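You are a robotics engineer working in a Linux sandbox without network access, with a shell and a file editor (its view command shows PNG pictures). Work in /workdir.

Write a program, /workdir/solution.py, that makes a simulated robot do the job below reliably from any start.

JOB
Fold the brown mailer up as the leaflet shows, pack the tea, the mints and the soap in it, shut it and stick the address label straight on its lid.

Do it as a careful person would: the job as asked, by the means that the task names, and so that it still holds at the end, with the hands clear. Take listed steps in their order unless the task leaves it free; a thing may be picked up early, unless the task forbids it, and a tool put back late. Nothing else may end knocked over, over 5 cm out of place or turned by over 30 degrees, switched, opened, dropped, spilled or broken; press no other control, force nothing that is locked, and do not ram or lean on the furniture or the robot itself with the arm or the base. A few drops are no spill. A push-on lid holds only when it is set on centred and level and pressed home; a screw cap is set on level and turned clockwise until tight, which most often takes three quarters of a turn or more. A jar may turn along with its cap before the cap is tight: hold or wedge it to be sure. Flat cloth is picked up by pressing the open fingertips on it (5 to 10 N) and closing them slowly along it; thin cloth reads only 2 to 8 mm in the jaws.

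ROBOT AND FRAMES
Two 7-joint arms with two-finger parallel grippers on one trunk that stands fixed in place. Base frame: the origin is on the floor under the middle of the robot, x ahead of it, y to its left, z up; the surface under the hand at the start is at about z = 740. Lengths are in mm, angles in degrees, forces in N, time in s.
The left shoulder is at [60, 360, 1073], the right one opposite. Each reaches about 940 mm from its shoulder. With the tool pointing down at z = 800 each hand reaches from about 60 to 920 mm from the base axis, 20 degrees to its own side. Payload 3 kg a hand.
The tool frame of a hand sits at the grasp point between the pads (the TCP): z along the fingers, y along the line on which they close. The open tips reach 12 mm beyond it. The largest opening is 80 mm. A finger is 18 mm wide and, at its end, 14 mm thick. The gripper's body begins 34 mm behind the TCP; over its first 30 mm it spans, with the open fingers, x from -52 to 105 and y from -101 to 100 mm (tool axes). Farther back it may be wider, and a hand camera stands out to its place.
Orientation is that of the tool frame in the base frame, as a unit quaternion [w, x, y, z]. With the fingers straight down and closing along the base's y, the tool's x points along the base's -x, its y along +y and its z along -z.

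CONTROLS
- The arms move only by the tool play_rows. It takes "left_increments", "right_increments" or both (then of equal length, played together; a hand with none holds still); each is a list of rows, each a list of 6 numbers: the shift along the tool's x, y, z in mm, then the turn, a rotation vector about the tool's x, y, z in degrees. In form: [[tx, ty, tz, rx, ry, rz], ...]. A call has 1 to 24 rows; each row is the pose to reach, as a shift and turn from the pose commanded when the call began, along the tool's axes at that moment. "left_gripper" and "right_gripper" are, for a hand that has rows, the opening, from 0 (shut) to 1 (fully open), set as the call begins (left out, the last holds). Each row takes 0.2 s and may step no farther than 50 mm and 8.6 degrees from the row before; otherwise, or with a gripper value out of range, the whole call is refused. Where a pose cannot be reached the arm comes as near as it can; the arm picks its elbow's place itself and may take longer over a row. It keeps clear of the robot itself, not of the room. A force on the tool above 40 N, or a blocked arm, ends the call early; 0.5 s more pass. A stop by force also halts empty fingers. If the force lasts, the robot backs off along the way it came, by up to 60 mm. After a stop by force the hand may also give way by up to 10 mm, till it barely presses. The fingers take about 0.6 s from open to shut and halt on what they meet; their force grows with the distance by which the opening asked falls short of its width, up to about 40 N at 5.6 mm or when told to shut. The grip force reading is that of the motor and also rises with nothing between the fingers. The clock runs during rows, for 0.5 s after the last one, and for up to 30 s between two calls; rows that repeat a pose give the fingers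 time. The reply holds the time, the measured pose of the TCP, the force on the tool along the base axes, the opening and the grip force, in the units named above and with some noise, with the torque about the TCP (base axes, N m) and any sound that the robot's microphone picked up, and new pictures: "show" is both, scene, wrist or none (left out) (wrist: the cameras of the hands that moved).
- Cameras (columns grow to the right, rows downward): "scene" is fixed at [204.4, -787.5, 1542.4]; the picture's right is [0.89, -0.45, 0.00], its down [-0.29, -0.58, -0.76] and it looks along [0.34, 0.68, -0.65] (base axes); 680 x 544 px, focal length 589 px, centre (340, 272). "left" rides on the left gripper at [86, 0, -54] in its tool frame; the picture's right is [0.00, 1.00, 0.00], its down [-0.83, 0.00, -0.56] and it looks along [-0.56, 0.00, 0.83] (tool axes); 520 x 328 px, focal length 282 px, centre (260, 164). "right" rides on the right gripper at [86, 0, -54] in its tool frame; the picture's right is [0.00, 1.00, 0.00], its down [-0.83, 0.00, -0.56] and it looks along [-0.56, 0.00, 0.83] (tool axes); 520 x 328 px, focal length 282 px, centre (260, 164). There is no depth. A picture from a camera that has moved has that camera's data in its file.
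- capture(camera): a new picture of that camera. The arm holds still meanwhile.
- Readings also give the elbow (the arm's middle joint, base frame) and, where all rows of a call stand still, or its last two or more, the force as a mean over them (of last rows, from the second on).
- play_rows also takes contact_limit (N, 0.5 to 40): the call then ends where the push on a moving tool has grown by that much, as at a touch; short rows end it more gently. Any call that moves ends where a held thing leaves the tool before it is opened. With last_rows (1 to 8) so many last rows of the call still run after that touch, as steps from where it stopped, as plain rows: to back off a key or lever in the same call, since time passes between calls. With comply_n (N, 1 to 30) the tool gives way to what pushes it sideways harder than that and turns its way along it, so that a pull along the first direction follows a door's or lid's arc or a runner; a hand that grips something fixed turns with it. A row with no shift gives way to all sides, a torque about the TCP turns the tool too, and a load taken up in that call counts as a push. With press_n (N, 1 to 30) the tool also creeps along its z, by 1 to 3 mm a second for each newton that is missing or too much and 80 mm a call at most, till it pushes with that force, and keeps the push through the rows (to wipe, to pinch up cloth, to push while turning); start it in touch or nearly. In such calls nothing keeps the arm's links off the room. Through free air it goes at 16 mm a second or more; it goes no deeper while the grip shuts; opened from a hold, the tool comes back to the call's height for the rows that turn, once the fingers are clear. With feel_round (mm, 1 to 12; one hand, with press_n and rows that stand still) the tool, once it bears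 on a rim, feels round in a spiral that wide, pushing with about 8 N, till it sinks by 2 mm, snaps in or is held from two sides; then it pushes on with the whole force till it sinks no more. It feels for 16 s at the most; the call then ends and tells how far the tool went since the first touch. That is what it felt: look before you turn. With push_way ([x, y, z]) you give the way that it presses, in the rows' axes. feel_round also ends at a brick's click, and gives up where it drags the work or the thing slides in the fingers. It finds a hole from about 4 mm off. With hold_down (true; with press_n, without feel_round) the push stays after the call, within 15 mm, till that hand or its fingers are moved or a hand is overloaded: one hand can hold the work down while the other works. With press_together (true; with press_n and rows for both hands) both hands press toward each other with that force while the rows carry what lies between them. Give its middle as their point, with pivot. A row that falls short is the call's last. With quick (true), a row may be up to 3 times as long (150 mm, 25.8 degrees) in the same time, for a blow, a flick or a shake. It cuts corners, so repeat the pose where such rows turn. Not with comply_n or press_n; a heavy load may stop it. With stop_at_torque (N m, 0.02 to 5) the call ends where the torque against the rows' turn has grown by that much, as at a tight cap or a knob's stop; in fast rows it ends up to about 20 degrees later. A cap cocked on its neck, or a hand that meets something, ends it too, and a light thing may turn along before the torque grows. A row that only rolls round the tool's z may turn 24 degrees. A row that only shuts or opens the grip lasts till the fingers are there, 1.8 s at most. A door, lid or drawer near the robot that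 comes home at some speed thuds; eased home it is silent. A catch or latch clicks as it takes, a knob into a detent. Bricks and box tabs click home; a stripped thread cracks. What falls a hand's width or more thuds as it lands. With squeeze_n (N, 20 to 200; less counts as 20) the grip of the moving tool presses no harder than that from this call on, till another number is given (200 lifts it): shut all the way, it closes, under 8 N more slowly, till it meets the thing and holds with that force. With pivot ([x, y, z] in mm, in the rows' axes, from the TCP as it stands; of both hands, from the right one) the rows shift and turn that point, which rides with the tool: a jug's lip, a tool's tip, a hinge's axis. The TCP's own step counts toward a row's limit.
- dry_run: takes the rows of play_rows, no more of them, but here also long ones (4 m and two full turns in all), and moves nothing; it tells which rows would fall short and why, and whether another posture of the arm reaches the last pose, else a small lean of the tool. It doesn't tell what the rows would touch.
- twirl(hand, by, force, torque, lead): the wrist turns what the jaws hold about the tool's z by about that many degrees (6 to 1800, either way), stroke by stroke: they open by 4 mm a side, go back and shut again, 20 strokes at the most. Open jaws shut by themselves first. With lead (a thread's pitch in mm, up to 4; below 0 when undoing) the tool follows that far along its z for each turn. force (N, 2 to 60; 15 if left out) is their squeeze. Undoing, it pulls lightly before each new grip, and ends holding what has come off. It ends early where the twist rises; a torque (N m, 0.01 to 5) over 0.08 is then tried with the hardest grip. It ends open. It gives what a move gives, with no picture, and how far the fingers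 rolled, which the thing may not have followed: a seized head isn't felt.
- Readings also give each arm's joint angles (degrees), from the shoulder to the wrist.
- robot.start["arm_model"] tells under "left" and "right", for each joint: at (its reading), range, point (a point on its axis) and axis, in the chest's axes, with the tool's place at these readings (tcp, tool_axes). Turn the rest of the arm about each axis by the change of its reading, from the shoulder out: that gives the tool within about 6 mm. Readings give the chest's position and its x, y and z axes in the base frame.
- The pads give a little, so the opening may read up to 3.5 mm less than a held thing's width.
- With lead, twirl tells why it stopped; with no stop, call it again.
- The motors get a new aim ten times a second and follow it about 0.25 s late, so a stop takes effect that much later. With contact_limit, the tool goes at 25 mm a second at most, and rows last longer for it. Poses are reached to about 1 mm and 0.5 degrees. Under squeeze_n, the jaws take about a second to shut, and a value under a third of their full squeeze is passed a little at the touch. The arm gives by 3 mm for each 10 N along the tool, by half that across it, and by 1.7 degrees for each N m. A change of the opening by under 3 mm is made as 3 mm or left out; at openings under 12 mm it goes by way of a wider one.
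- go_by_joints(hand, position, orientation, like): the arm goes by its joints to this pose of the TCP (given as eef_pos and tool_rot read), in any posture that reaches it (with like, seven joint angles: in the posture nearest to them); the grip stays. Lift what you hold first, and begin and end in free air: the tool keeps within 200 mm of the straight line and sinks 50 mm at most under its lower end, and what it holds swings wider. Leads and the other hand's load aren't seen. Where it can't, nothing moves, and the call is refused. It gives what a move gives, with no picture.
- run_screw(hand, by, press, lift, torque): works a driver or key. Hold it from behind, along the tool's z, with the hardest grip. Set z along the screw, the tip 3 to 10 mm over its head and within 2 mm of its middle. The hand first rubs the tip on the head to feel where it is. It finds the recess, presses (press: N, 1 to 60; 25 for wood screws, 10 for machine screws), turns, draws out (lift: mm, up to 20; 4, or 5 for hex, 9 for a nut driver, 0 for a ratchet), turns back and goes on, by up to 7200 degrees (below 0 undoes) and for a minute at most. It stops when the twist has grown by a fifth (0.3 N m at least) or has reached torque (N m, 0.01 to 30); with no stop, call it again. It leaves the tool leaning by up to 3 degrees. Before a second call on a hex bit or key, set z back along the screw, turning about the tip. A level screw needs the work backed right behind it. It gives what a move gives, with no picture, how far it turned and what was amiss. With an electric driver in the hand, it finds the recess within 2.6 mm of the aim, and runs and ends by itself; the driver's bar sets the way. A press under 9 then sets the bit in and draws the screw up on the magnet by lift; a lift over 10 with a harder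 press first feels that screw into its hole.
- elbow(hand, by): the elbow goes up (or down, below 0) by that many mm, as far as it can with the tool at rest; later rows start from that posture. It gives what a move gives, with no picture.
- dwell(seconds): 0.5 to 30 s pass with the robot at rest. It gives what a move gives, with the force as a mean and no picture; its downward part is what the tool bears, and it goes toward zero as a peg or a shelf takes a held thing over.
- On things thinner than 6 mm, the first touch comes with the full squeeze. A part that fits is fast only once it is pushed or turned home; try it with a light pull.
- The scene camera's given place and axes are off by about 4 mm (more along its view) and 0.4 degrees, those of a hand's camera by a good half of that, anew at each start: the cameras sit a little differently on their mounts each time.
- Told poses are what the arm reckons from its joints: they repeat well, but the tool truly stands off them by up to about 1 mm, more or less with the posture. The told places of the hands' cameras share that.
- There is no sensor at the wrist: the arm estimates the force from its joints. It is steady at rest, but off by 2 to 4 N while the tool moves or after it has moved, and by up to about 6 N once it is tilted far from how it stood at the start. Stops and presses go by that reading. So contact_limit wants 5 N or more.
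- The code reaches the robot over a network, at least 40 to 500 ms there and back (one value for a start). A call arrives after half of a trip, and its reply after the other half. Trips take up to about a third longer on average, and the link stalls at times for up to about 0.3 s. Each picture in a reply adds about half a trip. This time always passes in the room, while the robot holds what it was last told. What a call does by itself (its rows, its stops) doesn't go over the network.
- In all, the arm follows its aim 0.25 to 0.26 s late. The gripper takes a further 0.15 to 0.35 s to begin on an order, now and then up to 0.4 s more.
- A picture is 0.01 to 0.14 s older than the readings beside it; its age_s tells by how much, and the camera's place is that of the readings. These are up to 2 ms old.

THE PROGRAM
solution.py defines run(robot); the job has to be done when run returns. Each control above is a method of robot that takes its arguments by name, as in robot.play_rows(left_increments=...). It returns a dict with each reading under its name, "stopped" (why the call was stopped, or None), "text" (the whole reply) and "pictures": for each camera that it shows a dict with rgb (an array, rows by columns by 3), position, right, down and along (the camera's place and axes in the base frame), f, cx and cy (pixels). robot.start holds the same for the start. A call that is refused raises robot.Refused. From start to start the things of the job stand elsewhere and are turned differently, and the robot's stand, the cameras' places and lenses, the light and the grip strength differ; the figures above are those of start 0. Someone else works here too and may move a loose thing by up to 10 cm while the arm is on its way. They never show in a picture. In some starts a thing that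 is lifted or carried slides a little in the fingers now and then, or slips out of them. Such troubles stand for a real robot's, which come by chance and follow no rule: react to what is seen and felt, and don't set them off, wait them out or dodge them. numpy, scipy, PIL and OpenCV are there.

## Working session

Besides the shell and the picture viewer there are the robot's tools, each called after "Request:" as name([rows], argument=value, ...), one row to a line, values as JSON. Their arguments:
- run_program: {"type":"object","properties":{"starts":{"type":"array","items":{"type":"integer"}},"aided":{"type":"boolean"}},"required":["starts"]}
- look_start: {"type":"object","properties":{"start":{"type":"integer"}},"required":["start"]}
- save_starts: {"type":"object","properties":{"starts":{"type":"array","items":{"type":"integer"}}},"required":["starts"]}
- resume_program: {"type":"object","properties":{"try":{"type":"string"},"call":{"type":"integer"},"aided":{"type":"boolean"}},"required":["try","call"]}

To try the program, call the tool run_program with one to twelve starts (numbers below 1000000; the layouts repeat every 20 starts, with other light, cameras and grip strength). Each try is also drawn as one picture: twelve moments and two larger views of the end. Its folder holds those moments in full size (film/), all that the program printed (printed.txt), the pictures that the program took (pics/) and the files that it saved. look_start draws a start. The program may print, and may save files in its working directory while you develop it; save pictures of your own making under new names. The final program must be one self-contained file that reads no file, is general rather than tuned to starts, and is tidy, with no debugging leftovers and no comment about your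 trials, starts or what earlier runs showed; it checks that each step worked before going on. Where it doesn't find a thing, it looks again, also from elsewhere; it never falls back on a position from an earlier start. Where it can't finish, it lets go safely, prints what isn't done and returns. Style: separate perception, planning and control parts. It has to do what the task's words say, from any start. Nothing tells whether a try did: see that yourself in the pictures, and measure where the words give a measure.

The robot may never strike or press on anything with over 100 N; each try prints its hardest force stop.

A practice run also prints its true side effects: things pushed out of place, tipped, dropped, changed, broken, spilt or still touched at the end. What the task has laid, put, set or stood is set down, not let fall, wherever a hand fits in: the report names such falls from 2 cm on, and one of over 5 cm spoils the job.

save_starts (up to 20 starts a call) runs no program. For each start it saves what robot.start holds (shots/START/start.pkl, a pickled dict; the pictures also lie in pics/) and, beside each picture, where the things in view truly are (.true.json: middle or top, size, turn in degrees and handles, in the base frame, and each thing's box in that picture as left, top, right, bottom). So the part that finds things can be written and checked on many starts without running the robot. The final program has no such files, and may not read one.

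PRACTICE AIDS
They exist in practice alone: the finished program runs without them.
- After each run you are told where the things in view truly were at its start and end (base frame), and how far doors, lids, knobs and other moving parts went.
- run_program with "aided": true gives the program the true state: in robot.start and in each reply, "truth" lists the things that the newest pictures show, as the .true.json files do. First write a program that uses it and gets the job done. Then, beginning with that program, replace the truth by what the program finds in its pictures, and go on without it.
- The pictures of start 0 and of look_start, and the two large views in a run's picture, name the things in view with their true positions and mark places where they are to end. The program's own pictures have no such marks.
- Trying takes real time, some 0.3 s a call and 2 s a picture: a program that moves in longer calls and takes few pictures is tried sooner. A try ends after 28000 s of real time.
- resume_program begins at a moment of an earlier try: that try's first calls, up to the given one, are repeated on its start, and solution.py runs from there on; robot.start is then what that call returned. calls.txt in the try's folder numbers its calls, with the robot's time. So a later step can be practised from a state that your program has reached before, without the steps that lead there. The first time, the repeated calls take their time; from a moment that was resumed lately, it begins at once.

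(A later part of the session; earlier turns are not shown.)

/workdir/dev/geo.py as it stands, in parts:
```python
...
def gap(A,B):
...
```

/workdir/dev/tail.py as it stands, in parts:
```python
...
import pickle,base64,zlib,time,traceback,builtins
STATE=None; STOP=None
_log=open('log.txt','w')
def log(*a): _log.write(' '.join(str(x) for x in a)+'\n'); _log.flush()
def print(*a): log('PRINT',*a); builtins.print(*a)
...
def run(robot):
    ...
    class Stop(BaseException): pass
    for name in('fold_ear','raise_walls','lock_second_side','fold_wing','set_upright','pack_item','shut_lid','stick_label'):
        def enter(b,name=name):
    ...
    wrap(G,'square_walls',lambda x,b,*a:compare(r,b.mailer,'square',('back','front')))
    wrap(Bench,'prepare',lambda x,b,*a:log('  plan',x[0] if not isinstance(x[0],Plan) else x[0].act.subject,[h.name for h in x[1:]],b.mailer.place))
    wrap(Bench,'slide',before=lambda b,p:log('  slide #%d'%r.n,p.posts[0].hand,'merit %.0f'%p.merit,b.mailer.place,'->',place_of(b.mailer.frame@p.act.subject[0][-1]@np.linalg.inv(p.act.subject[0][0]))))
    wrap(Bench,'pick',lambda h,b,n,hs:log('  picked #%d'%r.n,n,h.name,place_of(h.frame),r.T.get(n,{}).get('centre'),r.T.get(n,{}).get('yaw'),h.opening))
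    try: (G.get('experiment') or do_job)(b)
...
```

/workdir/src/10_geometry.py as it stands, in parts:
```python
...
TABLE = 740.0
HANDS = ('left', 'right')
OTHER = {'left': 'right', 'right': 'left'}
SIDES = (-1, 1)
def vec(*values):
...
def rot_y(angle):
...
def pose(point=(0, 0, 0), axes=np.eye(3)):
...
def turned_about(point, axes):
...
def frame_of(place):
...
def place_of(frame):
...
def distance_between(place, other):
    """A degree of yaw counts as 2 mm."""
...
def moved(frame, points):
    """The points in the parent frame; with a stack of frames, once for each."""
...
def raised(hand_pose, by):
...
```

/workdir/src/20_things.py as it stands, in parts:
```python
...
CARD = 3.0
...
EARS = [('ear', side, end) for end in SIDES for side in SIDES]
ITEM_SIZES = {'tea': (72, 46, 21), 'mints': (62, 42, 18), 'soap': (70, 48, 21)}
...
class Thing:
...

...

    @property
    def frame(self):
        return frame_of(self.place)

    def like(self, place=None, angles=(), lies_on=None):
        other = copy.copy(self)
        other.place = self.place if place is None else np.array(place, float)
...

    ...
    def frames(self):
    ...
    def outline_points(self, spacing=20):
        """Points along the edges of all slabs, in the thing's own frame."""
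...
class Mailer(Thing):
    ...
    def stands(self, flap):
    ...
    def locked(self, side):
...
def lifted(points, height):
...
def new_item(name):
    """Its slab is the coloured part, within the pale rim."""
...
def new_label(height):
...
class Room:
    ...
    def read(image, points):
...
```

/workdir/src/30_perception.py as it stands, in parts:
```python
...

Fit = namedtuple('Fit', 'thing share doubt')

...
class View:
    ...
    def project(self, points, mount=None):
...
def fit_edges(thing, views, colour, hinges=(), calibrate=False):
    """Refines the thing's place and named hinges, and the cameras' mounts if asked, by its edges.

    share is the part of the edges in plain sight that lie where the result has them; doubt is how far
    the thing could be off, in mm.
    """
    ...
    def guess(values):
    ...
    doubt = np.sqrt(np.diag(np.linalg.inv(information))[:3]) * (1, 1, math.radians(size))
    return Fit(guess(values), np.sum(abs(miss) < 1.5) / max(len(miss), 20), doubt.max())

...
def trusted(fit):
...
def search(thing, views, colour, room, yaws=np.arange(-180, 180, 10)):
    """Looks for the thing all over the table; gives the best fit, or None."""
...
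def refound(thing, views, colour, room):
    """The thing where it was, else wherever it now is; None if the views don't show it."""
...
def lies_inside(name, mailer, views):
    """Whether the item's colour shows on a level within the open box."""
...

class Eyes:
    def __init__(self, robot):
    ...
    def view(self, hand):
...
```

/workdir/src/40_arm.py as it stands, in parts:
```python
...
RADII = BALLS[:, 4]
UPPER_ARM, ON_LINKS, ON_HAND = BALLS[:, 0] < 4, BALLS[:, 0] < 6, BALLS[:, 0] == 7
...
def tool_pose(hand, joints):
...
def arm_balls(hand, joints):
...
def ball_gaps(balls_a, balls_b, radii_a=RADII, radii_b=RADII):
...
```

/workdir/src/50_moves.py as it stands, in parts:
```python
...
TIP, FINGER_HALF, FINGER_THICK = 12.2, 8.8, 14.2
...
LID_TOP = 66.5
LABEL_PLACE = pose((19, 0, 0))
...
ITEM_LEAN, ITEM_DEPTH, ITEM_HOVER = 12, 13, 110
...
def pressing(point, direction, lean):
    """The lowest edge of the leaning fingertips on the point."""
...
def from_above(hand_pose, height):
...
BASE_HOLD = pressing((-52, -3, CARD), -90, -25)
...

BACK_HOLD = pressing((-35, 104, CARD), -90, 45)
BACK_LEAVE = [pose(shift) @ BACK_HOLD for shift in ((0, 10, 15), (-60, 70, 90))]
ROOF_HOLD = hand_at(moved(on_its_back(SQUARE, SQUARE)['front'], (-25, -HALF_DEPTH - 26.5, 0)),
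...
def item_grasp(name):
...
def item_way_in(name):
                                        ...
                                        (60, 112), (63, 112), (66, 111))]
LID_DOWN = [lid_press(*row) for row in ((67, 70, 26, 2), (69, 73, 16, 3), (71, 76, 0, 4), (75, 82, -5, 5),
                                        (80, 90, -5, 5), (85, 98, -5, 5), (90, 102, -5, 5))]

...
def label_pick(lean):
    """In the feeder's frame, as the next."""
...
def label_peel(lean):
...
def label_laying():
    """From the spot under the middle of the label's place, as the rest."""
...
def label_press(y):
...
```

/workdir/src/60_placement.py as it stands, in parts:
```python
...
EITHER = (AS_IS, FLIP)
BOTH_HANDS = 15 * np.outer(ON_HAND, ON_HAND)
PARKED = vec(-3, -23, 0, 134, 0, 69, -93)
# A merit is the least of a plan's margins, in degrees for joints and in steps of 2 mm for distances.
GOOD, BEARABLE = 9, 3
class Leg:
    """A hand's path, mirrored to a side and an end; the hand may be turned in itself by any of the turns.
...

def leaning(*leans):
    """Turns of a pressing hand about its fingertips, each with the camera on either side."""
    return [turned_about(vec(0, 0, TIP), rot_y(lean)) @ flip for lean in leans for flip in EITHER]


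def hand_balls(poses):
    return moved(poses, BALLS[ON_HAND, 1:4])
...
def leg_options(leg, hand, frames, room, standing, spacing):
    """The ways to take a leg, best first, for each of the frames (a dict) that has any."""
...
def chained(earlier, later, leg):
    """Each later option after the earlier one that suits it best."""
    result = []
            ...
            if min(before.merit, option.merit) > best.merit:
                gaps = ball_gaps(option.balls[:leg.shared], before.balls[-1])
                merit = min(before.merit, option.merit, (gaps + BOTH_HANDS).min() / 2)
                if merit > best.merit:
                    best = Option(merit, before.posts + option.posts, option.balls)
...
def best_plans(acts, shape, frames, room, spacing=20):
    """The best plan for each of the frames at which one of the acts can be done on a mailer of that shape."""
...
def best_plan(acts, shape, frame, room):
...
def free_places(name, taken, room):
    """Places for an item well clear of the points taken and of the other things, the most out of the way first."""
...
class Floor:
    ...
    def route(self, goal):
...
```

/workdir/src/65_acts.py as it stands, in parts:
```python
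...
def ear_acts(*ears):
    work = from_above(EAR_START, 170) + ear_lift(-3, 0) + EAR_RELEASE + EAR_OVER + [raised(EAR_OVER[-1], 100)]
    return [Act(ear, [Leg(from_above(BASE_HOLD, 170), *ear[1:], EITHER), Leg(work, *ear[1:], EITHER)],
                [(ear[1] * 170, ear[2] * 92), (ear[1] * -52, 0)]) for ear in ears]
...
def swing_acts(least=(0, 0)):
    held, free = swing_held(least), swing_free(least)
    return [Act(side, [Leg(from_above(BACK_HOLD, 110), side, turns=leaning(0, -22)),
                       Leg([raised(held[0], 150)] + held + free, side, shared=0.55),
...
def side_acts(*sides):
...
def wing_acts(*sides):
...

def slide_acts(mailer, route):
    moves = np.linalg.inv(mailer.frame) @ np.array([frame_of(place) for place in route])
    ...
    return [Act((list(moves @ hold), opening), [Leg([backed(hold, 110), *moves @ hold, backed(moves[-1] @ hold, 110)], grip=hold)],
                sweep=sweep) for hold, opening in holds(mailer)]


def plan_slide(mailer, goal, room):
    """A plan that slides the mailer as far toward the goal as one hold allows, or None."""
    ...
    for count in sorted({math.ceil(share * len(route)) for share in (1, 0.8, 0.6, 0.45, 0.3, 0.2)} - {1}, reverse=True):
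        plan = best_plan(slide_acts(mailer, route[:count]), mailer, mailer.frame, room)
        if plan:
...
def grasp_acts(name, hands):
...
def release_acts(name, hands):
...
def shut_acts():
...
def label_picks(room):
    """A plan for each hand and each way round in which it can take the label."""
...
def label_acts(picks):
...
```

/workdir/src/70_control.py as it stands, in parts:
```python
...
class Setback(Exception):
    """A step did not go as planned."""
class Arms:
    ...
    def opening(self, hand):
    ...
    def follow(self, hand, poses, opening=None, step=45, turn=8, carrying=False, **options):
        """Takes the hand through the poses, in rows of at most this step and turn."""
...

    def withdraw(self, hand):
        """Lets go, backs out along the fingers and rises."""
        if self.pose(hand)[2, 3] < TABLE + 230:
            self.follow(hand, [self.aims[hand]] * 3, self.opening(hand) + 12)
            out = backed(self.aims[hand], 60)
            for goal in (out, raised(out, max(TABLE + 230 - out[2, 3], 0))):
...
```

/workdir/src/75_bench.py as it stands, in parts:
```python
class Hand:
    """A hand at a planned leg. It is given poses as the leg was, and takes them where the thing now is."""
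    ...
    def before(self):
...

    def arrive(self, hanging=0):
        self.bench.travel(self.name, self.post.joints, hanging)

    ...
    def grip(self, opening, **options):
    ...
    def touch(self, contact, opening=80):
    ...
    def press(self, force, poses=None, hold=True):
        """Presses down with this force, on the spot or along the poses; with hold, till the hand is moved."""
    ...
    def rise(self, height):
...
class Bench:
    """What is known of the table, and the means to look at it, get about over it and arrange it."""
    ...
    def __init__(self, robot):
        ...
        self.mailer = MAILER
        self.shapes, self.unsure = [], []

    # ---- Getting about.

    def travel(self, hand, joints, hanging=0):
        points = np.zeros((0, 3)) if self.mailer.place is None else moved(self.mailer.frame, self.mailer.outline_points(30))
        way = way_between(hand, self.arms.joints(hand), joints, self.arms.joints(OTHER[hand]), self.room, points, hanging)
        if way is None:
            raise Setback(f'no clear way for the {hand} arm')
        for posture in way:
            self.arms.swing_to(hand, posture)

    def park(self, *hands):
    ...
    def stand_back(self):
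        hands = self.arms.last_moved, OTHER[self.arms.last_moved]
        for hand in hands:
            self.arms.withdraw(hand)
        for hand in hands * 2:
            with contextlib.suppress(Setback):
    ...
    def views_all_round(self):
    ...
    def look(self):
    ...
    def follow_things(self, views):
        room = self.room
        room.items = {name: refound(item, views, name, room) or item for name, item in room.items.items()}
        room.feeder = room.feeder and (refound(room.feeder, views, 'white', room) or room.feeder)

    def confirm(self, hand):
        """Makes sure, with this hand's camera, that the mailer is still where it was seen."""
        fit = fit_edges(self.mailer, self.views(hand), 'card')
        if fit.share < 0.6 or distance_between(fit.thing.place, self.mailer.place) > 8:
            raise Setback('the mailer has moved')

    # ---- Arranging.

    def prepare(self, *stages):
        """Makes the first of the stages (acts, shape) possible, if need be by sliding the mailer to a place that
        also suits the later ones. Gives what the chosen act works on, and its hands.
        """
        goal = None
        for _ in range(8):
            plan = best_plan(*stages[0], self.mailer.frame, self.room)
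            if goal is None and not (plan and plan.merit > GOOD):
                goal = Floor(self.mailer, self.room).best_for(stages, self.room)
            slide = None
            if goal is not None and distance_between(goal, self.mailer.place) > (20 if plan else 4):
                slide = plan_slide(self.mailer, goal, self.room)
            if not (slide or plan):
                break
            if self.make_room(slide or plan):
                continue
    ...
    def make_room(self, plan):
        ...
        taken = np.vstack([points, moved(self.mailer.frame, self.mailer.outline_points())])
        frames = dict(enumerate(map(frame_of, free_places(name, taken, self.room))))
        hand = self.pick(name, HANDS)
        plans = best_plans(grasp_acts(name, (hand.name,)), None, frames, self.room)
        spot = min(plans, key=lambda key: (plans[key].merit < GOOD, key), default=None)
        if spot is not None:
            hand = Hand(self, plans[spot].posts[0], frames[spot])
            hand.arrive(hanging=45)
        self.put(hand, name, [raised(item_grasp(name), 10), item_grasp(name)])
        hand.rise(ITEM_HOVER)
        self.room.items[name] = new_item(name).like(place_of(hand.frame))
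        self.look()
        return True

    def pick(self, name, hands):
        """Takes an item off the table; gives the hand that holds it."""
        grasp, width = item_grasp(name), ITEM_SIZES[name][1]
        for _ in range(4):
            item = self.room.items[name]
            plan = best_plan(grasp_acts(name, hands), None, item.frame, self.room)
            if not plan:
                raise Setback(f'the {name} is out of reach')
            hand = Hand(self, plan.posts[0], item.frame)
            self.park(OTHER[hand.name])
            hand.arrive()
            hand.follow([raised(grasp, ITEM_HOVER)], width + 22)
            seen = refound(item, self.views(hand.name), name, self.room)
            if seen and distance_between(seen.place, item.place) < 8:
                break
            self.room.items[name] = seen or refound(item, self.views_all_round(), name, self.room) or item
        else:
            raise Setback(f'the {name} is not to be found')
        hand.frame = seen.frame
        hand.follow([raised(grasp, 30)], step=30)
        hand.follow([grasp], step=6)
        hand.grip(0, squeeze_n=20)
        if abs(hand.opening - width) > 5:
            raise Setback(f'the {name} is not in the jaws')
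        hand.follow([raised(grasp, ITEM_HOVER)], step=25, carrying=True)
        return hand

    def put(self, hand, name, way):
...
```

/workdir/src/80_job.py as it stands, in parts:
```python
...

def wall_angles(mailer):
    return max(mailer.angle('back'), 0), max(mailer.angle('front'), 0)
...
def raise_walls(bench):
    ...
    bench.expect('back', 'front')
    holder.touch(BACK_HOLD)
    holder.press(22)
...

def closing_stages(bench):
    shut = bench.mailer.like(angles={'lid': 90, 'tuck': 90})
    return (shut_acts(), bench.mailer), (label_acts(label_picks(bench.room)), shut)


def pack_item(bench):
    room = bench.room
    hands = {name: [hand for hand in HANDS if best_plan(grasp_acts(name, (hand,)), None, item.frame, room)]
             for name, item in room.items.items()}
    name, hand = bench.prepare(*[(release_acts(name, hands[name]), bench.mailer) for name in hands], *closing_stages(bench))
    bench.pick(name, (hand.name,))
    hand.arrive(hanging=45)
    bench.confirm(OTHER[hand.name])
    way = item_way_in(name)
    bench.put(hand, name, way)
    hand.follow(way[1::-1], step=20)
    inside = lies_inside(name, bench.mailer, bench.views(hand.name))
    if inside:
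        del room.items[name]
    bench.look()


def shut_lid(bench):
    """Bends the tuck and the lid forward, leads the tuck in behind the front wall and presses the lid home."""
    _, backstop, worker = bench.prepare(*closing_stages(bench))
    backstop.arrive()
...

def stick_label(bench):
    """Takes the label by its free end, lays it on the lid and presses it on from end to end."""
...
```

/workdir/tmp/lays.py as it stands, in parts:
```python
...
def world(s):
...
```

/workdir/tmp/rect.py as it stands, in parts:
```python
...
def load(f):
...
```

```bash
cd /workdir; cat tmp/lays.py; cat dev/fake2.py; cat build lg
```

```text
import sys,time; sys.path+=['/workdir','/workdir/tmp']
from solution import *
from truth import truth
EDGE=[373,333,177,217,327,230,267,377,223,283,180,283,232,277,225,277,383,283,383,297]
FOOT={9:((790,150),(820,-270)),0:((933,85),(877,-333)),1:((830,300),(830,-127)),3:((667,340),(743,-72)),7:((907,67),(923,-352)),11:((843,200),(837,-223)),15:((833,262),(823,-162)),16:((910,0),(893,-420)),17:((823,315),(807,-110)),18:((867,345),(917,-72)),19:((817,295),(877,-120))}
def world(s):
    T=truth(s); leaf=np.zeros(CELLS.shape[:2],np.uint8)
    if s in FOOT: a,b=map(np.array,FOOT[s]); P=np.array([a,b,b+(200,0),a+(200,0)],float)
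    else: t=T['leaflet' if 'leaflet' in T else [k for k in T if 'leaf' in k][0]]; P=moved(frame_of((*t['centre'][:2],t['yaw'])),lifted(centred(t['size'][:2]),0))[:,:2]
    cv2.fillPoly(leaf,[((P-CELLS[0,0])/CELL).round().astype(np.int32)[:,::-1].copy()],1)
    table=(CELLS[...,0]>EDGE[s])&(CELLS[...,0]<EDGE[s]+740)&(CELLS[...,1]<590)&(CELLS[...,1]>-650)
    R=Room(table,leaf>0); pl=lambda t:vec(*t['centre'][:2],t['yaw'])
    lab=pl(T['address label']) if 'address label' in T else vec(360,-290,-90)
    R.feeder=new_feeder().like(place_of(frame_of(lab)@pose((0,42,0))))
    R.items={n:new_item(n).like(pl(T[n])) for n in ITEM_SIZES}
    return R,MAILER.like(pl(T['brown mailer']))
def empty():
    return Room(CELLS[...,0]>150,CELLS[...,0]>1200)
EARSUP=dict.fromkeys(EARS,90)
def sidesup(*S): return {k:v for s in S for k,v in ((('wall',s),90),(('rim',s),80),(('lining',s),99.5))}
CSH=MAILER.like((0,0,0),{**EARSUP,'back':88,'front':88},'back')
BOX=CSH.like(angles=sidesup(-1,1)); WG=BOX.like(angles={('wing',1):90,('wing',-1):90}); UP=WG.like(lies_on='base'); SHUT=UP.like(angles={'lid':90,'tuck':90})
"""Offline dry run of the job with perfect beliefs: finds planning failures and code errors."""
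import sys,time,os; sys.path+=['/workdir','/workdir/tmp']; os.chdir('/workdir/tmp')
import solution as S
from solution import *
from lays import world
import pickle
class Fake:
    class Refused(Exception): pass
    def __init__(s,start):
        st=pickle.load(open(f'/workdir/shots/{start}/start.pkl','rb')); s.j={h:np.array(st[h+'_joint angles']) for h in HANDS}; s.w=dict.fromkeys(HANDS,80); s.start=s.reply(); s.hold=3; s.rows=0
    def reply(s,text=''):
        r={'stopped':None,'text':text,'time':0,'pictures':{}}
        for h in HANDS:
            F=tool_pose(h,s.j[h]); x,y,z,w=Rotation.from_matrix(F[:3,:3]).as_quat()
            r.update({h+'_eef_pos':F[:3,3].round(2).tolist(),h+'_tool_rot':[w,x,y,z],h+'_wrist_force':[0,0,0],h+'_grip_width':s.w[h],h+'_grip_force':0,h+'_joint angles':s.j[h].round(2).tolist()})
        return r
    def go_by_joints(s,hand,position,orientation,like): s.j[hand]=np.array(like); return s.reply()
    def play_rows(s,**a):
        h='left' if 'left_increments' in a else 'right'; F0=tool_pose(h,s.j[h]); text=''
        if h+'_gripper' in a:
            s.w[h]=a[h+'_gripper']*80
            if s.w[h]==0:
                names=[f.f_code.co_name for f in (sys._getframe(i) for i in range(1,9))]; s.w[h]=45 if 'pick' in names else 9 if 'set_upright' in names else 3
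                if 'lock_side' in names: text='heard: click, click'
        for row in a[h+'_increments']:
            j=followed(s.j[h][None],as_right(h,F0@pose(row[:3],rot_vec(row[3:])))[None])[0]
            if ((j<JOINT_LOW)|(j>JOINT_HIGH)).any(): text='out of reach %s'%j.round(); break
            s.j[h]=j; s.rows+=1
            g=(ball_gaps(arm_balls('left',s.j['left']),arm_balls('right',s.j['right']))+BOTH_HANDS).min()
            if g<0: S.log('   GAP %.0f'%g,[sys._getframe(i).f_code.co_name+str(sys._getframe(i).f_lineno) for i in range(4,7)])
        return s.reply(text)
def trial(start):
    R,M=world(start); f=Fake(start)
    def survey(b): b.room,b.mailer=R,M
    Bench.survey=survey; Bench.views=lambda b,*h:[]; Bench.confirm=lambda b,h:None
    S.read_mailer=lambda shapes,*a:shapes[0]; S.refound=lambda t,*a:t; S.best_angle=lambda *a:23; S.lies_inside=lambda *a:True
    S.read_hinges=lambda m,*a:Fit(m,1,0.5)
    if os.path.exists('/workdir/dev/fakex.py'): exec(open('/workdir/dev/fakex.py').read())
    S._log=sys.stdout; S.save_state=lambda *a:None; S.compare=lambda *a:None; S.builtins=type('B',(),{'print':lambda *a:None})
    S.run(f)
trial(int(sys.argv[1]))
#!/bin/bash
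# ./build [extra files]: joins src/*.py into solution.py
cd /workdir; python - "$@" <<'P'
import glob,sys
open('solution.py','w').write('\n\n'.join(open(f).read() for f in sorted(glob.glob('src/*.py'))+sys.argv[1:]))
P
#!/bin/bash
for d in /workdir/runs/$1*/; do echo "--- $(basename $d)"; cut -c1-${2:-200} $d/log.txt; done
```

```bash
cd /workdir; python - <<'E'
import re
def sub(f,a,b,n=1):
    s=open(f).read(); assert a in s,(f,a); open(f,'w').write(s.replace(a,b) if n==0 else s.replace(a,b,n))
sub('src/50_moves.py',"BACK_HOLD = pressing((-35, 104, CARD), -90, 45)\nBACK_LEAVE = [pose(shift) @ BACK_HOLD for shift in ((0, 10, 15), (-60, 70, 90))]",
 "BACK_HOLD = pressing((-30, 105, CARD), -90, 46)\nBACK_LEAVE = [pose(shift) @ BACK_HOLD for shift in ((0, 10, 15), (0, 50, 50), (-60, 80, 100))]")
sub('src/65_acts.py',"Leg(from_above(BACK_HOLD, 110), side, turns=leaning(0, -22))","Leg(from_above(BACK_HOLD, 110), side)")
sub('src/60_placement.py','''def leaning(*leans):
    """Turns of a pressing hand about its fingertips, each with the camera on either side."""
    return [turned_about(vec(0, 0, TIP), rot_y(lean)) @ flip for lean in leans for flip in EITHER]


''','')
sub('src/80_job.py',"holder.touch(BACK_HOLD)","holder.touch(BACK_HOLD, 56)")
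E
cat > tmp/sub.py <<'E'
def sub(f,a,b,n=1):
    f='/workdir/src/'+f if not f.startswith('/') else f
    s=open(f).read(); assert a in s,(f,a); assert n==0 or s.count(a)==1,('many',f,a); open(f,'w').write(s.replace(a,b))
E
./build; cat > tmp/e4.py <<'E'
from lays import *
s=int(sys.argv[1]); R,M=world(s)
picks=label_picks(R); print('feeder',R.feeder.place,[(p.act.subject,p.posts[0].hand,round(p.merit)) for p in picks])
hands={n:[h for h in HANDS if best_plan(grasp_acts(n,(h,)),None,it.frame,R)] for n,it in R.items.items()}; print(hands)
stages={'t':(release_acts('tea',hands['tea']),UP),'s':(shut_acts(),UP),'l':(label_acts(picks),SHUT)}
xs=np.arange(300,661,60); ys=np.arange(-240,301,60)
for yaw in range(-180,180,30):
    fr={(x,y):frame_of((x,y,yaw)) for x in xs for y in ys}; out={k:best_plans(*v,fr,R) for k,v in stages.items()}
    print(yaw,' | '.join('%s %d'%(k,sum(p.merit>GOOD for p in o.values())) for k,o in out.items()),'all',[(int(x),int(y),round(min(o[x,y].merit for o in out.values()))) for x,y in fr if all((x,y) in o and o[x,y].merit>7 for o in out.values())][:9])
E
cd tmp; time python e4.py 9
```

```text
feeder [ 573.40438586 -411.09021033 -125.        ] [(55, 'left', 20), (55, 'right', 19), (55, 'right', 22), (55, 'left', 18)]
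{'tea': ['left'], 'mints': ['left', 'right'], 'soap': ['left']}
-180 t 48 | s 23 | l 0 all []
-150 t 44 | s 5 | l 0 all []
-120 t 46 | s 0 | l 0 all []
-90 t 45 | s 0 | l 0 all []
-60 t 42 | s 0 | l 0 all []
-30 t 39 | s 1 | l 0 all []
0 t 27 | s 23 | l 0 all []
30 t 9 | s 21 | l 0 all []
60 t 0 | s 2 | l 0 all []
90 t 0 | s 0 | l 0 all []
120 t 2 | s 3 | l 0 all []
150 t 31 | s 17 | l 1 all []
real	0m8.238s
user	0m8.349s
sys	0m0.056s
```

```bash
cd /workdir/tmp; cat > e5.py <<'E'
from lays import *
s=int(sys.argv[1]); R,M=world(s)
picks=label_picks(R)
xs=np.arange(300,661,60); ys=np.arange(-240,301,60)
outline=SHUT.outline_points(45); st=outline[outline[:,2]>30]
for act in label_acts(picks)[:8]:
    h=act.hands[0]; print(h,np.diag(act.legs[0].afters[0])[:2],act.legs[0].before[0,0])
    o=''
    for yaw in range(-180,180,30):
        fr={(x,y):frame_of((x,y,yaw)) for x in xs for y in ys}
        a=leg_options(act.legs[0],h,fr,R,st,20); b=leg_options(act.legs[1],OTHER[h],fr,R,st,20); c=best_plans([act],SHUT,fr,R)
        o+=' %d:%d/%d/%d'%(yaw,len(a),len(b),len(c))
    print(o)
E
python e5.py 9
```

```text
left [-1. -1.] -1.0
 -180:49/50/12 -150:39/54/0 -120:35/49/11 -90:41/52/19 -60:51/63/29 -30:68/63/47 0:68/65/47 30:64/66/46 60:48/59/31 90:45/51/31 120:49/47/27 150:50/47/16
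left [-1. -1.] 1.0
 -180:66/66/49 -150:58/66/47 -120:49/63/33 -90:48/54/34 -60:50/48/26 -30:53/47/17 0:45/47/8 30:38/52/0 60:35/50/9 90:46/53/29 120:60/59/37 150:69/60/46
right [-1. -1.] -1.0
 -180:60/66/44 -150:62/58/39 -120:46/58/16 -90:33/52/1 -60:30/53/0 -30:31/58/0 0:38/54/8 30:46/54/17 60:44/54/26 90:48/59/37 120:51/66/37 150:56/67/45
right [-1. -1.] 1.0
 -180:42/56/12 -150:45/54/16 -120:44/54/28 -90:49/57/36 -60:47/63/34 -30:58/68/45 0:61/66/43 30:61/62/40 60:45/61/13 90:29/52/1 120:29/49/0 150:32/59/0
right [1. 1.] -1.0
 -180:61/66/44 -150:62/58/39 -120:52/58/30 -90:41/52/20 -60:30/53/8 -30:31/58/0 0:38/54/8 30:46/54/17 60:44/54/26 90:48/59/37 120:51/66/37 150:57/67/46
right [1. 1.] 1.0
 -180:42/56/12 -150:45/54/16 -120:44/54/28 -90:49/57/36 -60:47/63/35 -30:60/68/45 0:61/66/43 30:61/62/41 60:49/61/26 90:36/52/20 120:29/49/10 150:32/59/0
left [1. 1.] -1.0
 -180:49/50/12 -150:39/54/0 -120:35/49/0 -90:35/52/1 -60:49/63/15 -30:68/63/46 0:68/65/47 30:62/66/46 60:48/59/30 90:45/51/31 120:48/47/27 150:50/47/16
left [1. 1.] 1.0
 -180:65/66/49 -150:57/66/46 -120:49/63/33 -90:48/54/34 -60:49/48/26 -30:53/47/17 0:45/47/8 30:38/52/0 60:35/50/0 90:39/53/5 120:52/59/17 150:69/60/46
```

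```bash
cd /workdir/tmp; cat > e6.py <<'E'
from gp import *
from lays import world
R,M=world(9); picks=[p for p in label_picks(R) if p.posts[0].hand=='right']
def chk(name,act,W):
    for i in range(1,len(act.legs)):
        A,B=act.legs[i-1],act.legs[i]
        for ia,a in enumerate(A.afters):
            for ib,b in enumerate(B.afters):
                Pa=A.before@A.path[-1]@a; Pb=B.before@B.path[B.checked[:B.shared]]@b
                mg=ball_gaps(hand_balls(Pb),hand_balls(Pa),RADII[ON_HAND],RADII[ON_HAND]).min()
                n=B.checked[B.shared-1]+1
                tg=min(geo.gap(hparts(Pa,W[i-1]),hparts(p,W[i])) for p in B.before@B.path[:n]@b)
                print(name,i,ia,ib,'model %.0f'%mg,tg)
chk('ear',ear_acts(('ear',1,1))[0],(80,80))
chk('swing',swing_acts()[1],(56,3,36,45))
chk('side',side_acts(1)[0],(80,45))
chk('wing',wing_acts(1)[0],(80,80))
chk('shut',shut_acts()[0],(80,56))
for a in label_acts(picks)[1::2]: chk('label',a,(3,25))
E
time python e6.py
```

```text
ear 1 0 0 model 38 (32.9, 'lamp', 'lamp')
ear 1 0 1 model -2 (-7.5, 'body', 'cam')
ear 1 1 0 model -9 (-4.7, 'cam', 'body')
ear 1 1 1 model -9 (-7.5, 'body', 'cam')
swing 1 0 0 model 70 (54.3, 'cam', 'body')
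swing 2 0 0 model 26 (21.8, 'body', 'tip')
swing 2 0 1 model 26 (21.8, 'body', 'tip')
swing 3 0 0 model 37 (25.6, 'tip', 'body')
swing 3 1 0 model 37 (25.6, 'tip', 'body')
side 1 0 0 model 52 (32.1, 'body', 'cam')
side 1 1 0 model 52 (32.1, 'body', 'cam')
wing 1 0 0 model 75 (54.5, 'tip', 'lamp')
wing 1 1 0 model 64 (49.0, 'cam', 'body')
shut 1 0 0 model 23 (21.6, 'cam', 'body')
shut 1 0 1 model 23 (21.6, 'cam', 'body')
label 1 0 0 model -9 (8.7, 'body', 'lamp')
label 1 0 0 model -9 (8.7, 'body', 'lamp')
real	0m3.228s
user	0m3.404s
sys	0m0.020s
```

```bash
cd /workdir/tmp; awk '$1>=65 && $1<=79' ../runs/064*/moves.txt | cut -c1-150; cat > e7.py <<'E'
from gp import *
import re,glob
q={}
for l in open(glob.glob('/workdir/runs/064*/moves.txt')[0]):
    n,_,h=l.split()[:3]; q[h]=vec(*eval(l.split('q=')[1])); w=float(re.search(r' w=([\d.]+)',l)[1]); q['w'+h]=w
    if len(q)==4 and int(n)<236:
        G=geo.gap(hparts(tool_pose('left',q['l']),q['wl']),hparts(tool_pose('right',q['r']),q['wr']))
        if G[0]<35: print(n,G)
E
python e7.py
```

```text
65 go_b l rows=0 p=[531.1, 115.1, 982.7] F=[0.2, -0.1, 0.2] w=80.0 g=0.0 oF=[-0.8, -0.4, -0.3] q=[43, 3, -16, 130, 3, 45, -23]
66 go_b l rows=0 p=[414.2, -135.1, 928.2] F=[0.3, -2.3, -0.8] w=80.0 g=0.1 oF=[-1.6, 0.2, 0.5] q=[112, 28, -55, 127, 7, 21, 48]
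68 play l rows=7 p=[414.5, -135.1, 762.8] F=[2.5, -2.5, -0.6] w=80.0 g=0.0 oF=[-1.2, 0.7, 0.0] q=[93, 46, -33, 122, 16, 5, 46]
69 play l rows=5 p=[414.0, -135.5, 757.6] F=[2.7, -1.2, 2.6] w=80.0 g=0.0 oF=[-1.3, 0.6, 0.0] q=[93, 47, -32, 121, 16, 4, 47]
70 play l rows=6 p=[414.0, -135.5, 757.3] F=[-0.2, 6.0, 24.1] w=80.0 g=0.1 oF=[-1.1, 0.8, -0.4] q=[92, 47, -32, 121, 16, 4, 47]
71 go_b r rows=0 p=[516.9, -206.0, 900.0] F=[-0.8, -1.5, -1.6] w=80.0 g=0.0 oF=[-0.3, 6.3, 24.0] q=[-12, 22, 40, 120, -35, 75, -93]
72 go_b r rows=0 p=[534.8, 22.5, 924.6] F=[-1.9, -0.2, -1.6] w=80.0 g=0.0 oF=[-0.3, 5.9, 23.9] q=[-25, 66, 83, 106, -68, 79, -93]
73 play r rows=7 p=[535.2, 23.4, 757.1] F=[-1.9, 0.5, 0.1] w=80.0 g=0.2 oF=[-0.3, 5.4, 23.9] q=[-19, 76, 67, 104, -81, 67, -90]
74 play r rows=4 p=[535.8, 23.9, 753.5] F=[-3.3, -1.8, 3.2] w=79.7 g=0.1 oF=[0.0, 5.7, 23.4] q=[-19, 76, 67, 104, -81, 66, -90]
75 play r rows=7 p=[534.4, 16.6, 753.9] F=[0.1, 6.2, -0.5] w=80.0 g=0.4 oF=[0.4, 4.1, 22.1] q=[-20, 76, 66, 105, -81, 66, -90]
76 play r rows=2 p=[534.4, 15.3, 753.5] F=[1.5, 8.2, -0.3] w=80.0 g=0.1 oF=[-0.3, 1.9, 24.3] q=[-20, 76, 66, 105, -81, 66, -90]
77 play r rows=22 p=[534.1, 14.4, 769.2] F=[-2.3, -1.0, -0.5] w=80.0 g=0.0 oF=[2.3, -0.5, -0.1] q=[-19, 74, 68, 104, -79, 70, -90]
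78 play r rows=3 p=[534.6, 14.8, 769.1] F=[-1.6, -1.2, -1.1] w=80.0 g=0.0 oF=[2.1, -0.9, -0.2] q=[-19, 74, 68, 104, -79, 70, -90]
79 play r rows=3 p=[535.2, 19.7, 828.6] F=[-0.9, 0.4, -0.6] w=80.0 g=0.1 oF=[2.9, -0.4, -0.3] q=[-20, 70, 73, 105, -74, 75, -91]
34 (26.5, 'lamp', 'lamp')
36 (33.3, 'body', 'lamp')
57 (32.0, 'lamp', 'lamp')
59 (27.8, 'lamp', 'body')
105 (33.3, 'lamp', 'body')
107 (25.9, 'lamp', 'body')
141 (24.4, 'lamp', 'lamp')
143 (26.4, 'lamp', 'body')
179 (20.9, 'body', 'tip')
180 (18.0, 'body', 'tip')
181 (23.0, 'body', 'tip')
182 (20.0, 'body', 'tip')
188 (26.4, 'body', 'tip')
189 (32.3, 'body', 'tip')
190 (32.3, 'body', 'tip')
191 (29.8, 'body', 'tip')
192 (24.9, 'body', 'tip')
193 (24.9, 'body', 'tip')
194 (23.1, 'body', 'tip')
195 (28.1, 'body', 'tip')
196 (22.7, 'body', 'tip')
197 (22.6, 'body', 'tip')
198 (18.9, 'body', 'tip')
199 (23.7, 'body', 'body')
217 (32.1, 'body', 'cam')
218 (30.9, 'body', 'cam')
219 (30.9, 'body', 'cam')
220 (29.5, 'body', 'cam')
221 (29.5, 'body', 'cam')
222 (29.5, 'body', 'cam')
223 (34.0, 'body', 'cam')
229 (32.0, 'tip', 'body')
```

```bash
cd /workdir/tmp; cat > ed.py <<'E'
from sub import sub
# planning
sub('60_placement.py',"BOTH_HANDS = 15 * np.outer(ON_HAND, ON_HAND)\n","")
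sub('60_placement.py',"""                gaps = ball_gaps(option.balls[:leg.shared], before.balls[-1])
                merit = min(before.merit, option.merit, (gaps + BOTH_HANDS).min() / 2)
""","""                gaps = ball_gaps(option.balls[:leg.shared], before.balls[-1])[:, ~np.outer(ON_HAND, ON_HAND)]
                merit = min(before.merit, option.merit, gaps.min() / 2)
""")
sub('60_placement.py','''    """Each later option after the earlier one that suits it best."""''','''    """Each later option after the earlier one that suits it best. The hands themselves miss each other by their paths."""''')
sub('65_acts.py',"[Leg(from_above(BASE_HOLD, 170), *ear[1:], EITHER), Leg(work, *ear[1:], EITHER)]","[Leg(from_above(BASE_HOLD, 170), *ear[1:]), Leg(work, *ear[1:])]")
sub('65_acts.py',"def slide_acts(mailer, route):","def slide_acts(mailer, route, hands):")
sub('65_acts.py',"sweep=sweep) for hold","hands=hands, sweep=sweep) for hold")
sub('65_acts.py',"def plan_slide(mailer, goal, room):","def plan_slide(mailer, goal, room, hands):")
sub('65_acts.py',"slide_acts(mailer, route[:count])","slide_acts(mailer, route[:count], hands)")
sub('50_moves.py',"(71, 76, 0, 4), (75, 82, -5, 5),\n                                        (80, 90, -5, 5), (85, 98, -5, 5), (90, 102, -5, 5))]","(71, 76, 0, 4), (75, 78, -5, 5),\n                                        (80, 79, -5, 5), (85, 80, -5, 5), (90, 80, -5, 5))]")
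# perception
sub('30_perception.py',"Fit = namedtuple('Fit', 'thing share doubt')","Fit = namedtuple('Fit', 'thing edges share doubt')")
sub('30_perception.py',"""    share is the part of the edges in plain sight that lie where the result has them; doubt is how far
    the thing could be off, in mm.""","""    edges counts the points of its edges in plain sight, share is the part of them that lie where the result
    has them, and doubt is how far the thing could be off, in mm.""")
sub('30_perception.py',"return Fit(guess(values), np.sum","return Fit(guess(values), len(miss), np.sum")
sub('30_perception.py','''class Eyes:''','''def label_shows(label, views):
    """Whether one of the views shows the label where it is thought to be."""
    part = label.parts['label']
    points = moved(label.frame, lifted(part.outline.mean(0) + np.mgrid[-26:27:4, -36:37:4].reshape(2, -1).T, part.high))
    return max(view.read(view.colours['white'], view.project(points)).mean() for view in views) > 0.4


class Eyes:''')
# control
sub('70_control.py','''    def withdraw(self, hand):
        """Lets go, backs out along the fingers and rises."""
        if self.pose(hand)[2, 3] < TABLE + 230:
            self.follow(hand, [self.aims[hand]] * 3, self.opening(hand) + 12)
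''','''    def withdraw(self, hand, letting_go):
        """Backs out along the fingers and rises."""
        if self.pose(hand)[2, 3] < TABLE + 230:
            if letting_go:
                self.follow(hand, [self.aims[hand]] * 3, self.opening(hand) + 12, squeeze_n=200)
''')
sub('75_bench.py','''class Hand:''','''# What a hand carries, how far that reaches from it, and the way along which it was taken up.
Load = namedtuple('Load', 'what hand reach way')


class Hand:''')
sub('75_bench.py','''    def arrive(self, hanging=0):
        self.bench.travel(self.name, self.post.joints, hanging)''','''    def arrive(self):
        self.bench.travel(self.name, self.post.joints)''')
sub('75_bench.py','''        self.shapes, self.unsure = [], []

    # ---- Getting about.

    def travel(self, hand, joints, hanging=0):
        points''','''        self.shapes, self.unsure = [], []
        self.load = None
        self.label_taken = self.label_stuck = False

    def free_hands(self):
        return [hand for hand in HANDS if not (self.load and self.load.hand.name == hand)]

    # ---- Getting about.

    def travel(self, hand, joints):
        hanging = 0 if hand in self.free_hands() else self.load.reach
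        points''')
sub('75_bench.py','''        for hand in hands:
            self.arms.withdraw(hand)
''','''        self.check_load()
        for hand in hands:
            with contextlib.suppress(Setback):
                self.arms.withdraw(hand, hand in self.free_hands())
''')
sub('75_bench.py','''        room.items = {name: refound(item, views, name, room) or item for name, item in room.items.items()}
        room.feeder = room.feeder and (refound(room.feeder, views, 'white', room) or room.feeder)
''','''        for name, item in list(room.items.items()):
            if self.load and self.load.what == name:
                continue
            room.items[name] = refound(item, views, name, room) or item
            if self.mailer.boxed and lies_inside(name, self.mailer, views):
                del room.items[name]
        if not self.label_taken:
            room.feeder = refound(room.feeder, views, 'white', room) or room.feeder
''')
sub('75_bench.py','''        """Makes sure, with this hand's camera, that the mailer is still where it was seen."""
        fit = fit_edges(self.mailer, self.views(hand), 'card')
        if fit.share < 0.6 or distance_between(fit.thing.place, self.mailer.place) > 8:
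            raise Setback('the mailer has moved')
''','''        """Makes sure that the mailer is still where it was seen: with this hand's camera, if need be with both."""
        views = []
        for camera in (hand, OTHER[hand]):
            views += self.views(camera)
            fit = fit_edges(self.mailer, views, 'card')
            if trusted(fit) and distance_between(fit.thing.place, self.mailer.place) < 8:
                return
        if trusted(fit) or (fit.edges > 30 and fit.share < 0.6):
            raise Setback('the mailer has moved')
''')
sub('75_bench.py','''    def prepare(self, *stages):
        """Makes the first of the stages (acts, shape) possible, if need be by sliding the mailer to a place that
        also suits the later ones. Gives what the chosen act works on, and its hands.
        """
        goal = None
        for _ in range(8):
            plan = best_plan(*stages[0], self.mailer.frame, self.room)
            if goal is None and not (plan and plan.merit > GOOD):
                goal''','''    def prepare(self, *stages, needed=1, merit=GOOD):
        """Makes so many of the stages (acts, shape) possible as are needed, if need be by sliding the mailer to a
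        place that also suits the later ones. Gives what the first act works on, and its hands.
        """
        goal = None
        for _ in range(8):
            plan, *later = [best_plan(*stage, self.mailer.frame, self.room) for stage in stages[:needed]]
            if goal is None and not all(each and each.merit > merit for each in (plan, *later)):
                goal''')
sub('75_bench.py',"plan_slide(self.mailer, goal, self.room)","plan_slide(self.mailer, goal, self.room, self.free_hands())")
sub('75_bench.py',"if self.make_room(slide or plan):","if not self.load and self.make_room(slide or plan):")
s=open('../src/75_bench.py').read(); s=s[:s.index("        frames = dict(enumerate(map(frame_of, free_places")]+'''        frames = dict(enumerate(map(frame_of, free_places(name, taken, self.room))))
        self.pick(name, HANDS)
        plans = best_plans(grasp_acts(name, (self.load.hand.name,)), None, frames, self.room)
        spot = min(plans, key=lambda key: (plans[key].merit < GOOD, key), default=None)
        if spot is not None:
            self.load = self.load._replace(hand=Hand(self, plans[spot].posts[0], frames[spot]))
            self.room.items[name] = new_item(name).like(place_of(frames[spot]))
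        self.put_back()
        self.look()
        return True

    # ---- Carrying.

    def pick(self, name, hands):
        """Takes an item off the table with one of the hands."""
        grasp, width = item_grasp(name), ITEM_SIZES[name][1]
        for _ in range(4):
            item = self.room.items[name]
            plan = best_plan(grasp_acts(name, hands), None, item.frame, self.room)
            if not plan:
                raise Setback(f'the {name} is out of reach')
            hand = Hand(self, plan.posts[0], item.frame)
            self.park(OTHER[hand.name])
            hand.arrive()
            hand.follow([raised(grasp, ITEM_HOVER)], width + 22)
            seen = refound(item, self.views(hand.name), name, self.room)
            if seen and distance_between(seen.place, item.place) < 8:
                break
            self.room.items[name] = seen or refound(item, self.views_all_round(), name, self.room) or item
        else:
            raise Setback(f'the {name} is not to be found')
        hand.frame = seen.frame
        hand.follow([raised(grasp, 30)], step=30)
        hand.follow([grasp], step=6)
        hand.grip(0, squeeze_n=20)
        if abs(hand.opening - width) > 5:
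            raise Setback(f'the {name} is not in the jaws')
        self.load = Load(name, hand, 45, [grasp, raised(grasp, 10), raised(grasp, ITEM_HOVER)])
        hand.follow(self.load.way[2:], step=25, carrying=True)

    def check_load(self):
        """Tells whether a load is held, and forgets one that has slipped out."""
        if self.load and self.load.what in ITEM_SIZES and self.load.hand.opening < ITEM_SIZES[self.load.what][1] - 8:
            self.load = None
        return bool(self.load)

    def put(self, hand, way):
        """Sets the load down at the end of the way, or where it touches just before, and goes back along the way."""
        hand.follow(way[:-1], step=25, carrying=True)
        if not self.check_load():
            raise Setback('it has slipped out of the jaws')
        with contextlib.suppress(Setback):
            hand.follow(way[-1:], step=2, contact_limit=6)
        self.load = None
        hand.grip(hand.opening + 9, squeeze_n=200)
        hand.follow(way[-2::-1], step=20)

    def put_back(self):
        self.load.hand.arrive()
        self.put(self.load.hand, self.load.way[::-1])
'''
open('../src/75_bench.py','w').write(s)
sub('20_things.py','''    @property
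    def shut(self):''','''    @property
    def boxed(self):
        return self.lies_on == 'base' and all(map(self.locked, SIDES))

    @property
    def shut(self):''')
s=open('../src/80_job.py').read()
a=s.index("def closing_stages"); b=s.index("def shut_lid"); c=s.index("def stick_label")
s=s[:a]+'''def closing_stages(bench):
    shut = bench.mailer.like(angles={'lid': 90, 'tuck': 90})
    picks = [bench.load.what] if bench.label_taken else label_picks(bench.room)
    return (shut_acts(), bench.mailer), (label_acts(picks), shut)


def pack_item(bench):
    room = bench.room
    if not bench.load:
        hands = {name: [hand for hand in HANDS if best_plan(grasp_acts(name, (hand,)), None, item.frame, room)]
                 for name, item in room.items.items()}
        stages = [(release_acts(name, hands[name]), bench.mailer) for name in hands]
        name, hand = bench.prepare(*stages, *closing_stages(bench))
        bench.pick(name, (hand.name,))
    name, hand = bench.prepare((release_acts(bench.load.what, (bench.load.hand.name,)), bench.mailer), merit=BEARABLE)
    hand.arrive()
    bench.confirm(OTHER[hand.name])
    bench.put(hand, item_way_in(name))
    if lies_inside(name, bench.mailer, bench.views(hand.name)):
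        del room.items[name]
    bench.look()


'''+s[b:c].replace("bench.prepare(*closing_stages(bench))","bench.prepare(*closing_stages(bench), needed=2)")+'''def take_label(bench):
    """Peels the label off its feeder by its free end."""
    pick, *_ = bench.prepare(closing_stages(bench)[1])
    room, lean = bench.room, pick.act.subject
    hand = Hand(bench, pick.posts[0], room.feeder.frame)
    hand.arrive()
    seen = refound(room.feeder, bench.views(), 'white', room)
    if seen and distance_between(seen.place, room.feeder.place) > 8:
        raise Setback('the label has moved')
    hand.frame = (seen or room.feeder).frame
    hand.follow(label_pick(lean)[:2], 30, step=30)
    hand.follow(label_pick(lean)[2:], step=8)
    hand.grip(0)
    hand.follow(label_peel(lean), step=6)
    bench.load, bench.label_taken = Load(pick, hand, 70, label_pick(lean)[2:] + label_peel(lean)), True
    bench.park()
    if label_shows(room.feeder, bench.views()):
        bench.load, bench.label_taken = None, False
        raise Setback('the label has stayed on its feeder')


def stick_label(bench):
    """Lays the label on the lid and presses it on from end to end."""
    if not bench.load:
        raise Setback('the label is lost')
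    _, layer, presser = bench.prepare(closing_stages(bench)[1], merit=BEARABLE)
    layer.arrive()
    bench.confirm(presser.name)
    laying = label_laying()
    layer.follow(laying[:2], step=25)
    layer.follow(laying[2:], step=4)
    presser.arrive()
    presser.touch(label_press(20), 25)
    presser.press(10)
    bench.load = None
    layer.grip(12)
    layer.follow([pose((0, -25, 0)) @ laying[-1]], step=3)
    layer.follow([pose((0, -60, 150)) @ laying[-1]])
    bench.park(layer.name)
    for y in (0, -18, -36, 36):
        presser.rise(12)
        presser.follow([raised(label_press(y), 8), label_press(y)], step=10)
        presser.press(10, hold=False)
    presser.rise(140)
    views = bench.look()
    bench.label_stuck = label_shows(new_label(LID_TOP).like(place_of(bench.mailer.frame @ LABEL_PLACE)), views)


def steps_left(bench):
    """What is not yet done, in order, as (words, step)."""
    mailer, items = bench.mailer, bench.room.items
    ears = sum(not mailer.stands(ear) for ear in EARS)
    sides = sum(not mailer.locked(side) for side in SIDES)
    wings = sum(not mailer.stands(('wing', side)) for side in SIDES)
    steps = [('find the things', Bench.survey, mailer.place is None),
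             (f'fold {ears} of the ears', fold_ear, ears),
             ('raise the walls', raise_walls, sides == 2),
             ('lock the second side wall', lock_second_side, sides),
             (f'fold {wings} of the wings', fold_wing, wings),
             ('set the box upright', set_upright, not mailer.boxed),
             ('pack the ' + ', '.join(items or ITEM_SIZES), pack_item, items or mailer.place is None),
             ('shut the lid', shut_lid, not mailer.shut),
             ('take the label', take_label, not bench.label_taken),
             ('stick the label on', stick_label, not bench.label_stuck)]
    return [(words, step) for words, step, due in steps if due]


def do_job(bench):
    tries = Counter()
    while steps_left(bench):
        words, step = steps_left(bench)[0]
        tries[words] += 1
        if tries[words] > TRIES:
            break
        try:
            step(bench)
        except Setback as setback:
            print(f'{words}: {setback}')
            bench.stand_back()
            with contextlib.suppress(Setback):
                if bench.mailer.place is not None:
                    bench.look()
    with contextlib.suppress(Setback):
        if bench.check_load():
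            bench.put_back()
    bench.stand_back()
    for words, _ in steps_left(bench):
        print('not done:', words)


def run(robot):
    do_job(Bench(robot))
'''
s=s.replace("def wall_angles(mailer):","TRIES = 5\n\n\ndef wall_angles(mailer):")
open('../src/80_job.py','w').write(s)
sub('/workdir/dev/tail.py',"'shut_lid','stick_label'):","'shut_lid','take_label','stick_label'):")
sub('/workdir/dev/tail.py',"lambda h,b,n,hs:log('  picked #%d'%r.n,n,h.name,place_of(h.frame),r.T.get(n,{}).get('centre'),r.T.get(n,{}).get('yaw'),h.opening))","lambda x,b,n,hs:log('  picked #%d'%r.n,n,b.load.hand.name,place_of(b.load.hand.frame),r.T.get(n,{}).get('centre'),r.T.get(n,{}).get('yaw'),b.load.hand.opening))")
sub('/workdir/dev/tail.py',"lambda x,b,*a:log('  plan'","lambda x,b,*a,**k:log('  plan'")
sub('/workdir/dev/tail.py',"STATE=None; STOP=None","STATE=None; STOP=None; TRIES=3")
sub('/workdir/dev/fake2.py',"g=(ball_gaps(arm_balls('left',s.j['left']),arm_balls('right',s.j['right']))+BOTH_HANDS).min()","g=(ball_gaps(arm_balls('left',s.j['left']),arm_balls('right',s.j['right']))+15*np.outer(ON_HAND,ON_HAND)).min()")
sub('/workdir/dev/fake2.py',"Fit(m,1,0.5)","Fit(m,99,1,0.5); S.label_shows=lambda l,v:'feeder' not in l.parts")
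sub('/workdir/dev/fake2.py',"S.lies_inside=lambda *a:True","S.lies_inside=lambda *a:sys._getframe(1).f_code.co_name=='pack_item'")
E
python ed.py; cd ..; ./dv; (time python dev/fake2.py 9) 2>&1 | grep -v look | cut -c1-170
```

```text
== fold_ear #0 t=0 real=0
  plan ('ear', -1, -1) ['right', 'left'] [ 424.  -83. -100.]
== fold_ear #20 t=0 real=0
  plan ('ear', 1, 1) ['left', 'right'] [ 424.  -83. -100.]
== fold_ear #38 t=0 real=0
  plan ('ear', -1, 1) ['left', 'right'] [ 424.  -83. -100.]
== fold_ear #59 t=0 real=1
  slide #59 left merit 24 [ 424.  -83. -100.] -> [440. -80. -70.]
  plan ('ear', 1, -1) ['left', 'right'] [440. -80. -70.]
== raise_walls #86 t=0 real=4
  plan -1 ['right', 'left', 'right', 'left'] [440. -80. -70.]
   #118 play_rows heard: click, click
   #119 play_rows heard: click, click
== lock_second_side #125 t=0 real=5
  slide #125 left merit 25 [440. -80. -70.] -> [340. -60. -80.]
  plan 1 ['left', 'right'] [340. -60. -80.]
   #149 play_rows heard: click, click
   #150 play_rows heard: click, click
== fold_wing #156 t=0 real=8
  plan -1 ['right', 'left'] [340. -60. -80.]
== fold_wing #178 t=0 real=8
  plan 1 ['left', 'right'] [340. -60. -80.]
== set_upright #200 t=0 real=8
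  plan 1 ['right'] [340. -60. -80.]
== pack_item #210 t=0 real=9
  plan tea ['left'] [448.3 -40.9 -80. ]
  picked #216 tea left [649. 225. 138.] None None 45
  plan tea ['left'] [448.3 -40.9 -80. ]
== pack_item #224 t=0 real=9
  plan mints ['left'] [448.3 -40.9 -80. ]
  picked #233 mints left [ 349.  289. -126.] None None 45
  plan mints ['left'] [448.3 -40.9 -80. ]
== pack_item #242 t=0 real=9
  plan soap ['left'] [448.3 -40.9 -80. ]
  picked #248 soap left [568. 356. -34.] None None 45
  plan soap ['left'] [448.3 -40.9 -80. ]
== shut_lid #256 t=0 real=10
  slide #256 right merit 12 [448.3 -40.9 -80. ] -> [440. -80. -10.]
  plan lid ['left', 'right'] [440. -80. -10.]
== take_label #288 t=0 real=20
  plan 55 ['left', 'right'] [440. -80. -10.]
== stick_label #296 t=0 real=20
  plan 55 ['left', 'right'] [440. -80. -10.]
END #323 t=0 real=20

real	0m20.787s
user	0m20.954s
sys	0m0.624s
```

```bash
cd /workdir; ./dv 064 148; mkdir -p tmp/fk; cp solution.py tmp/fk/keep.py; (for i in $(seq 1 40); do sleep 15; top -b -n1 | sed -n 7,11p | cut -c1-100; done > tmp/top.txt 2>&1 &)
```

```text
(no output)
```

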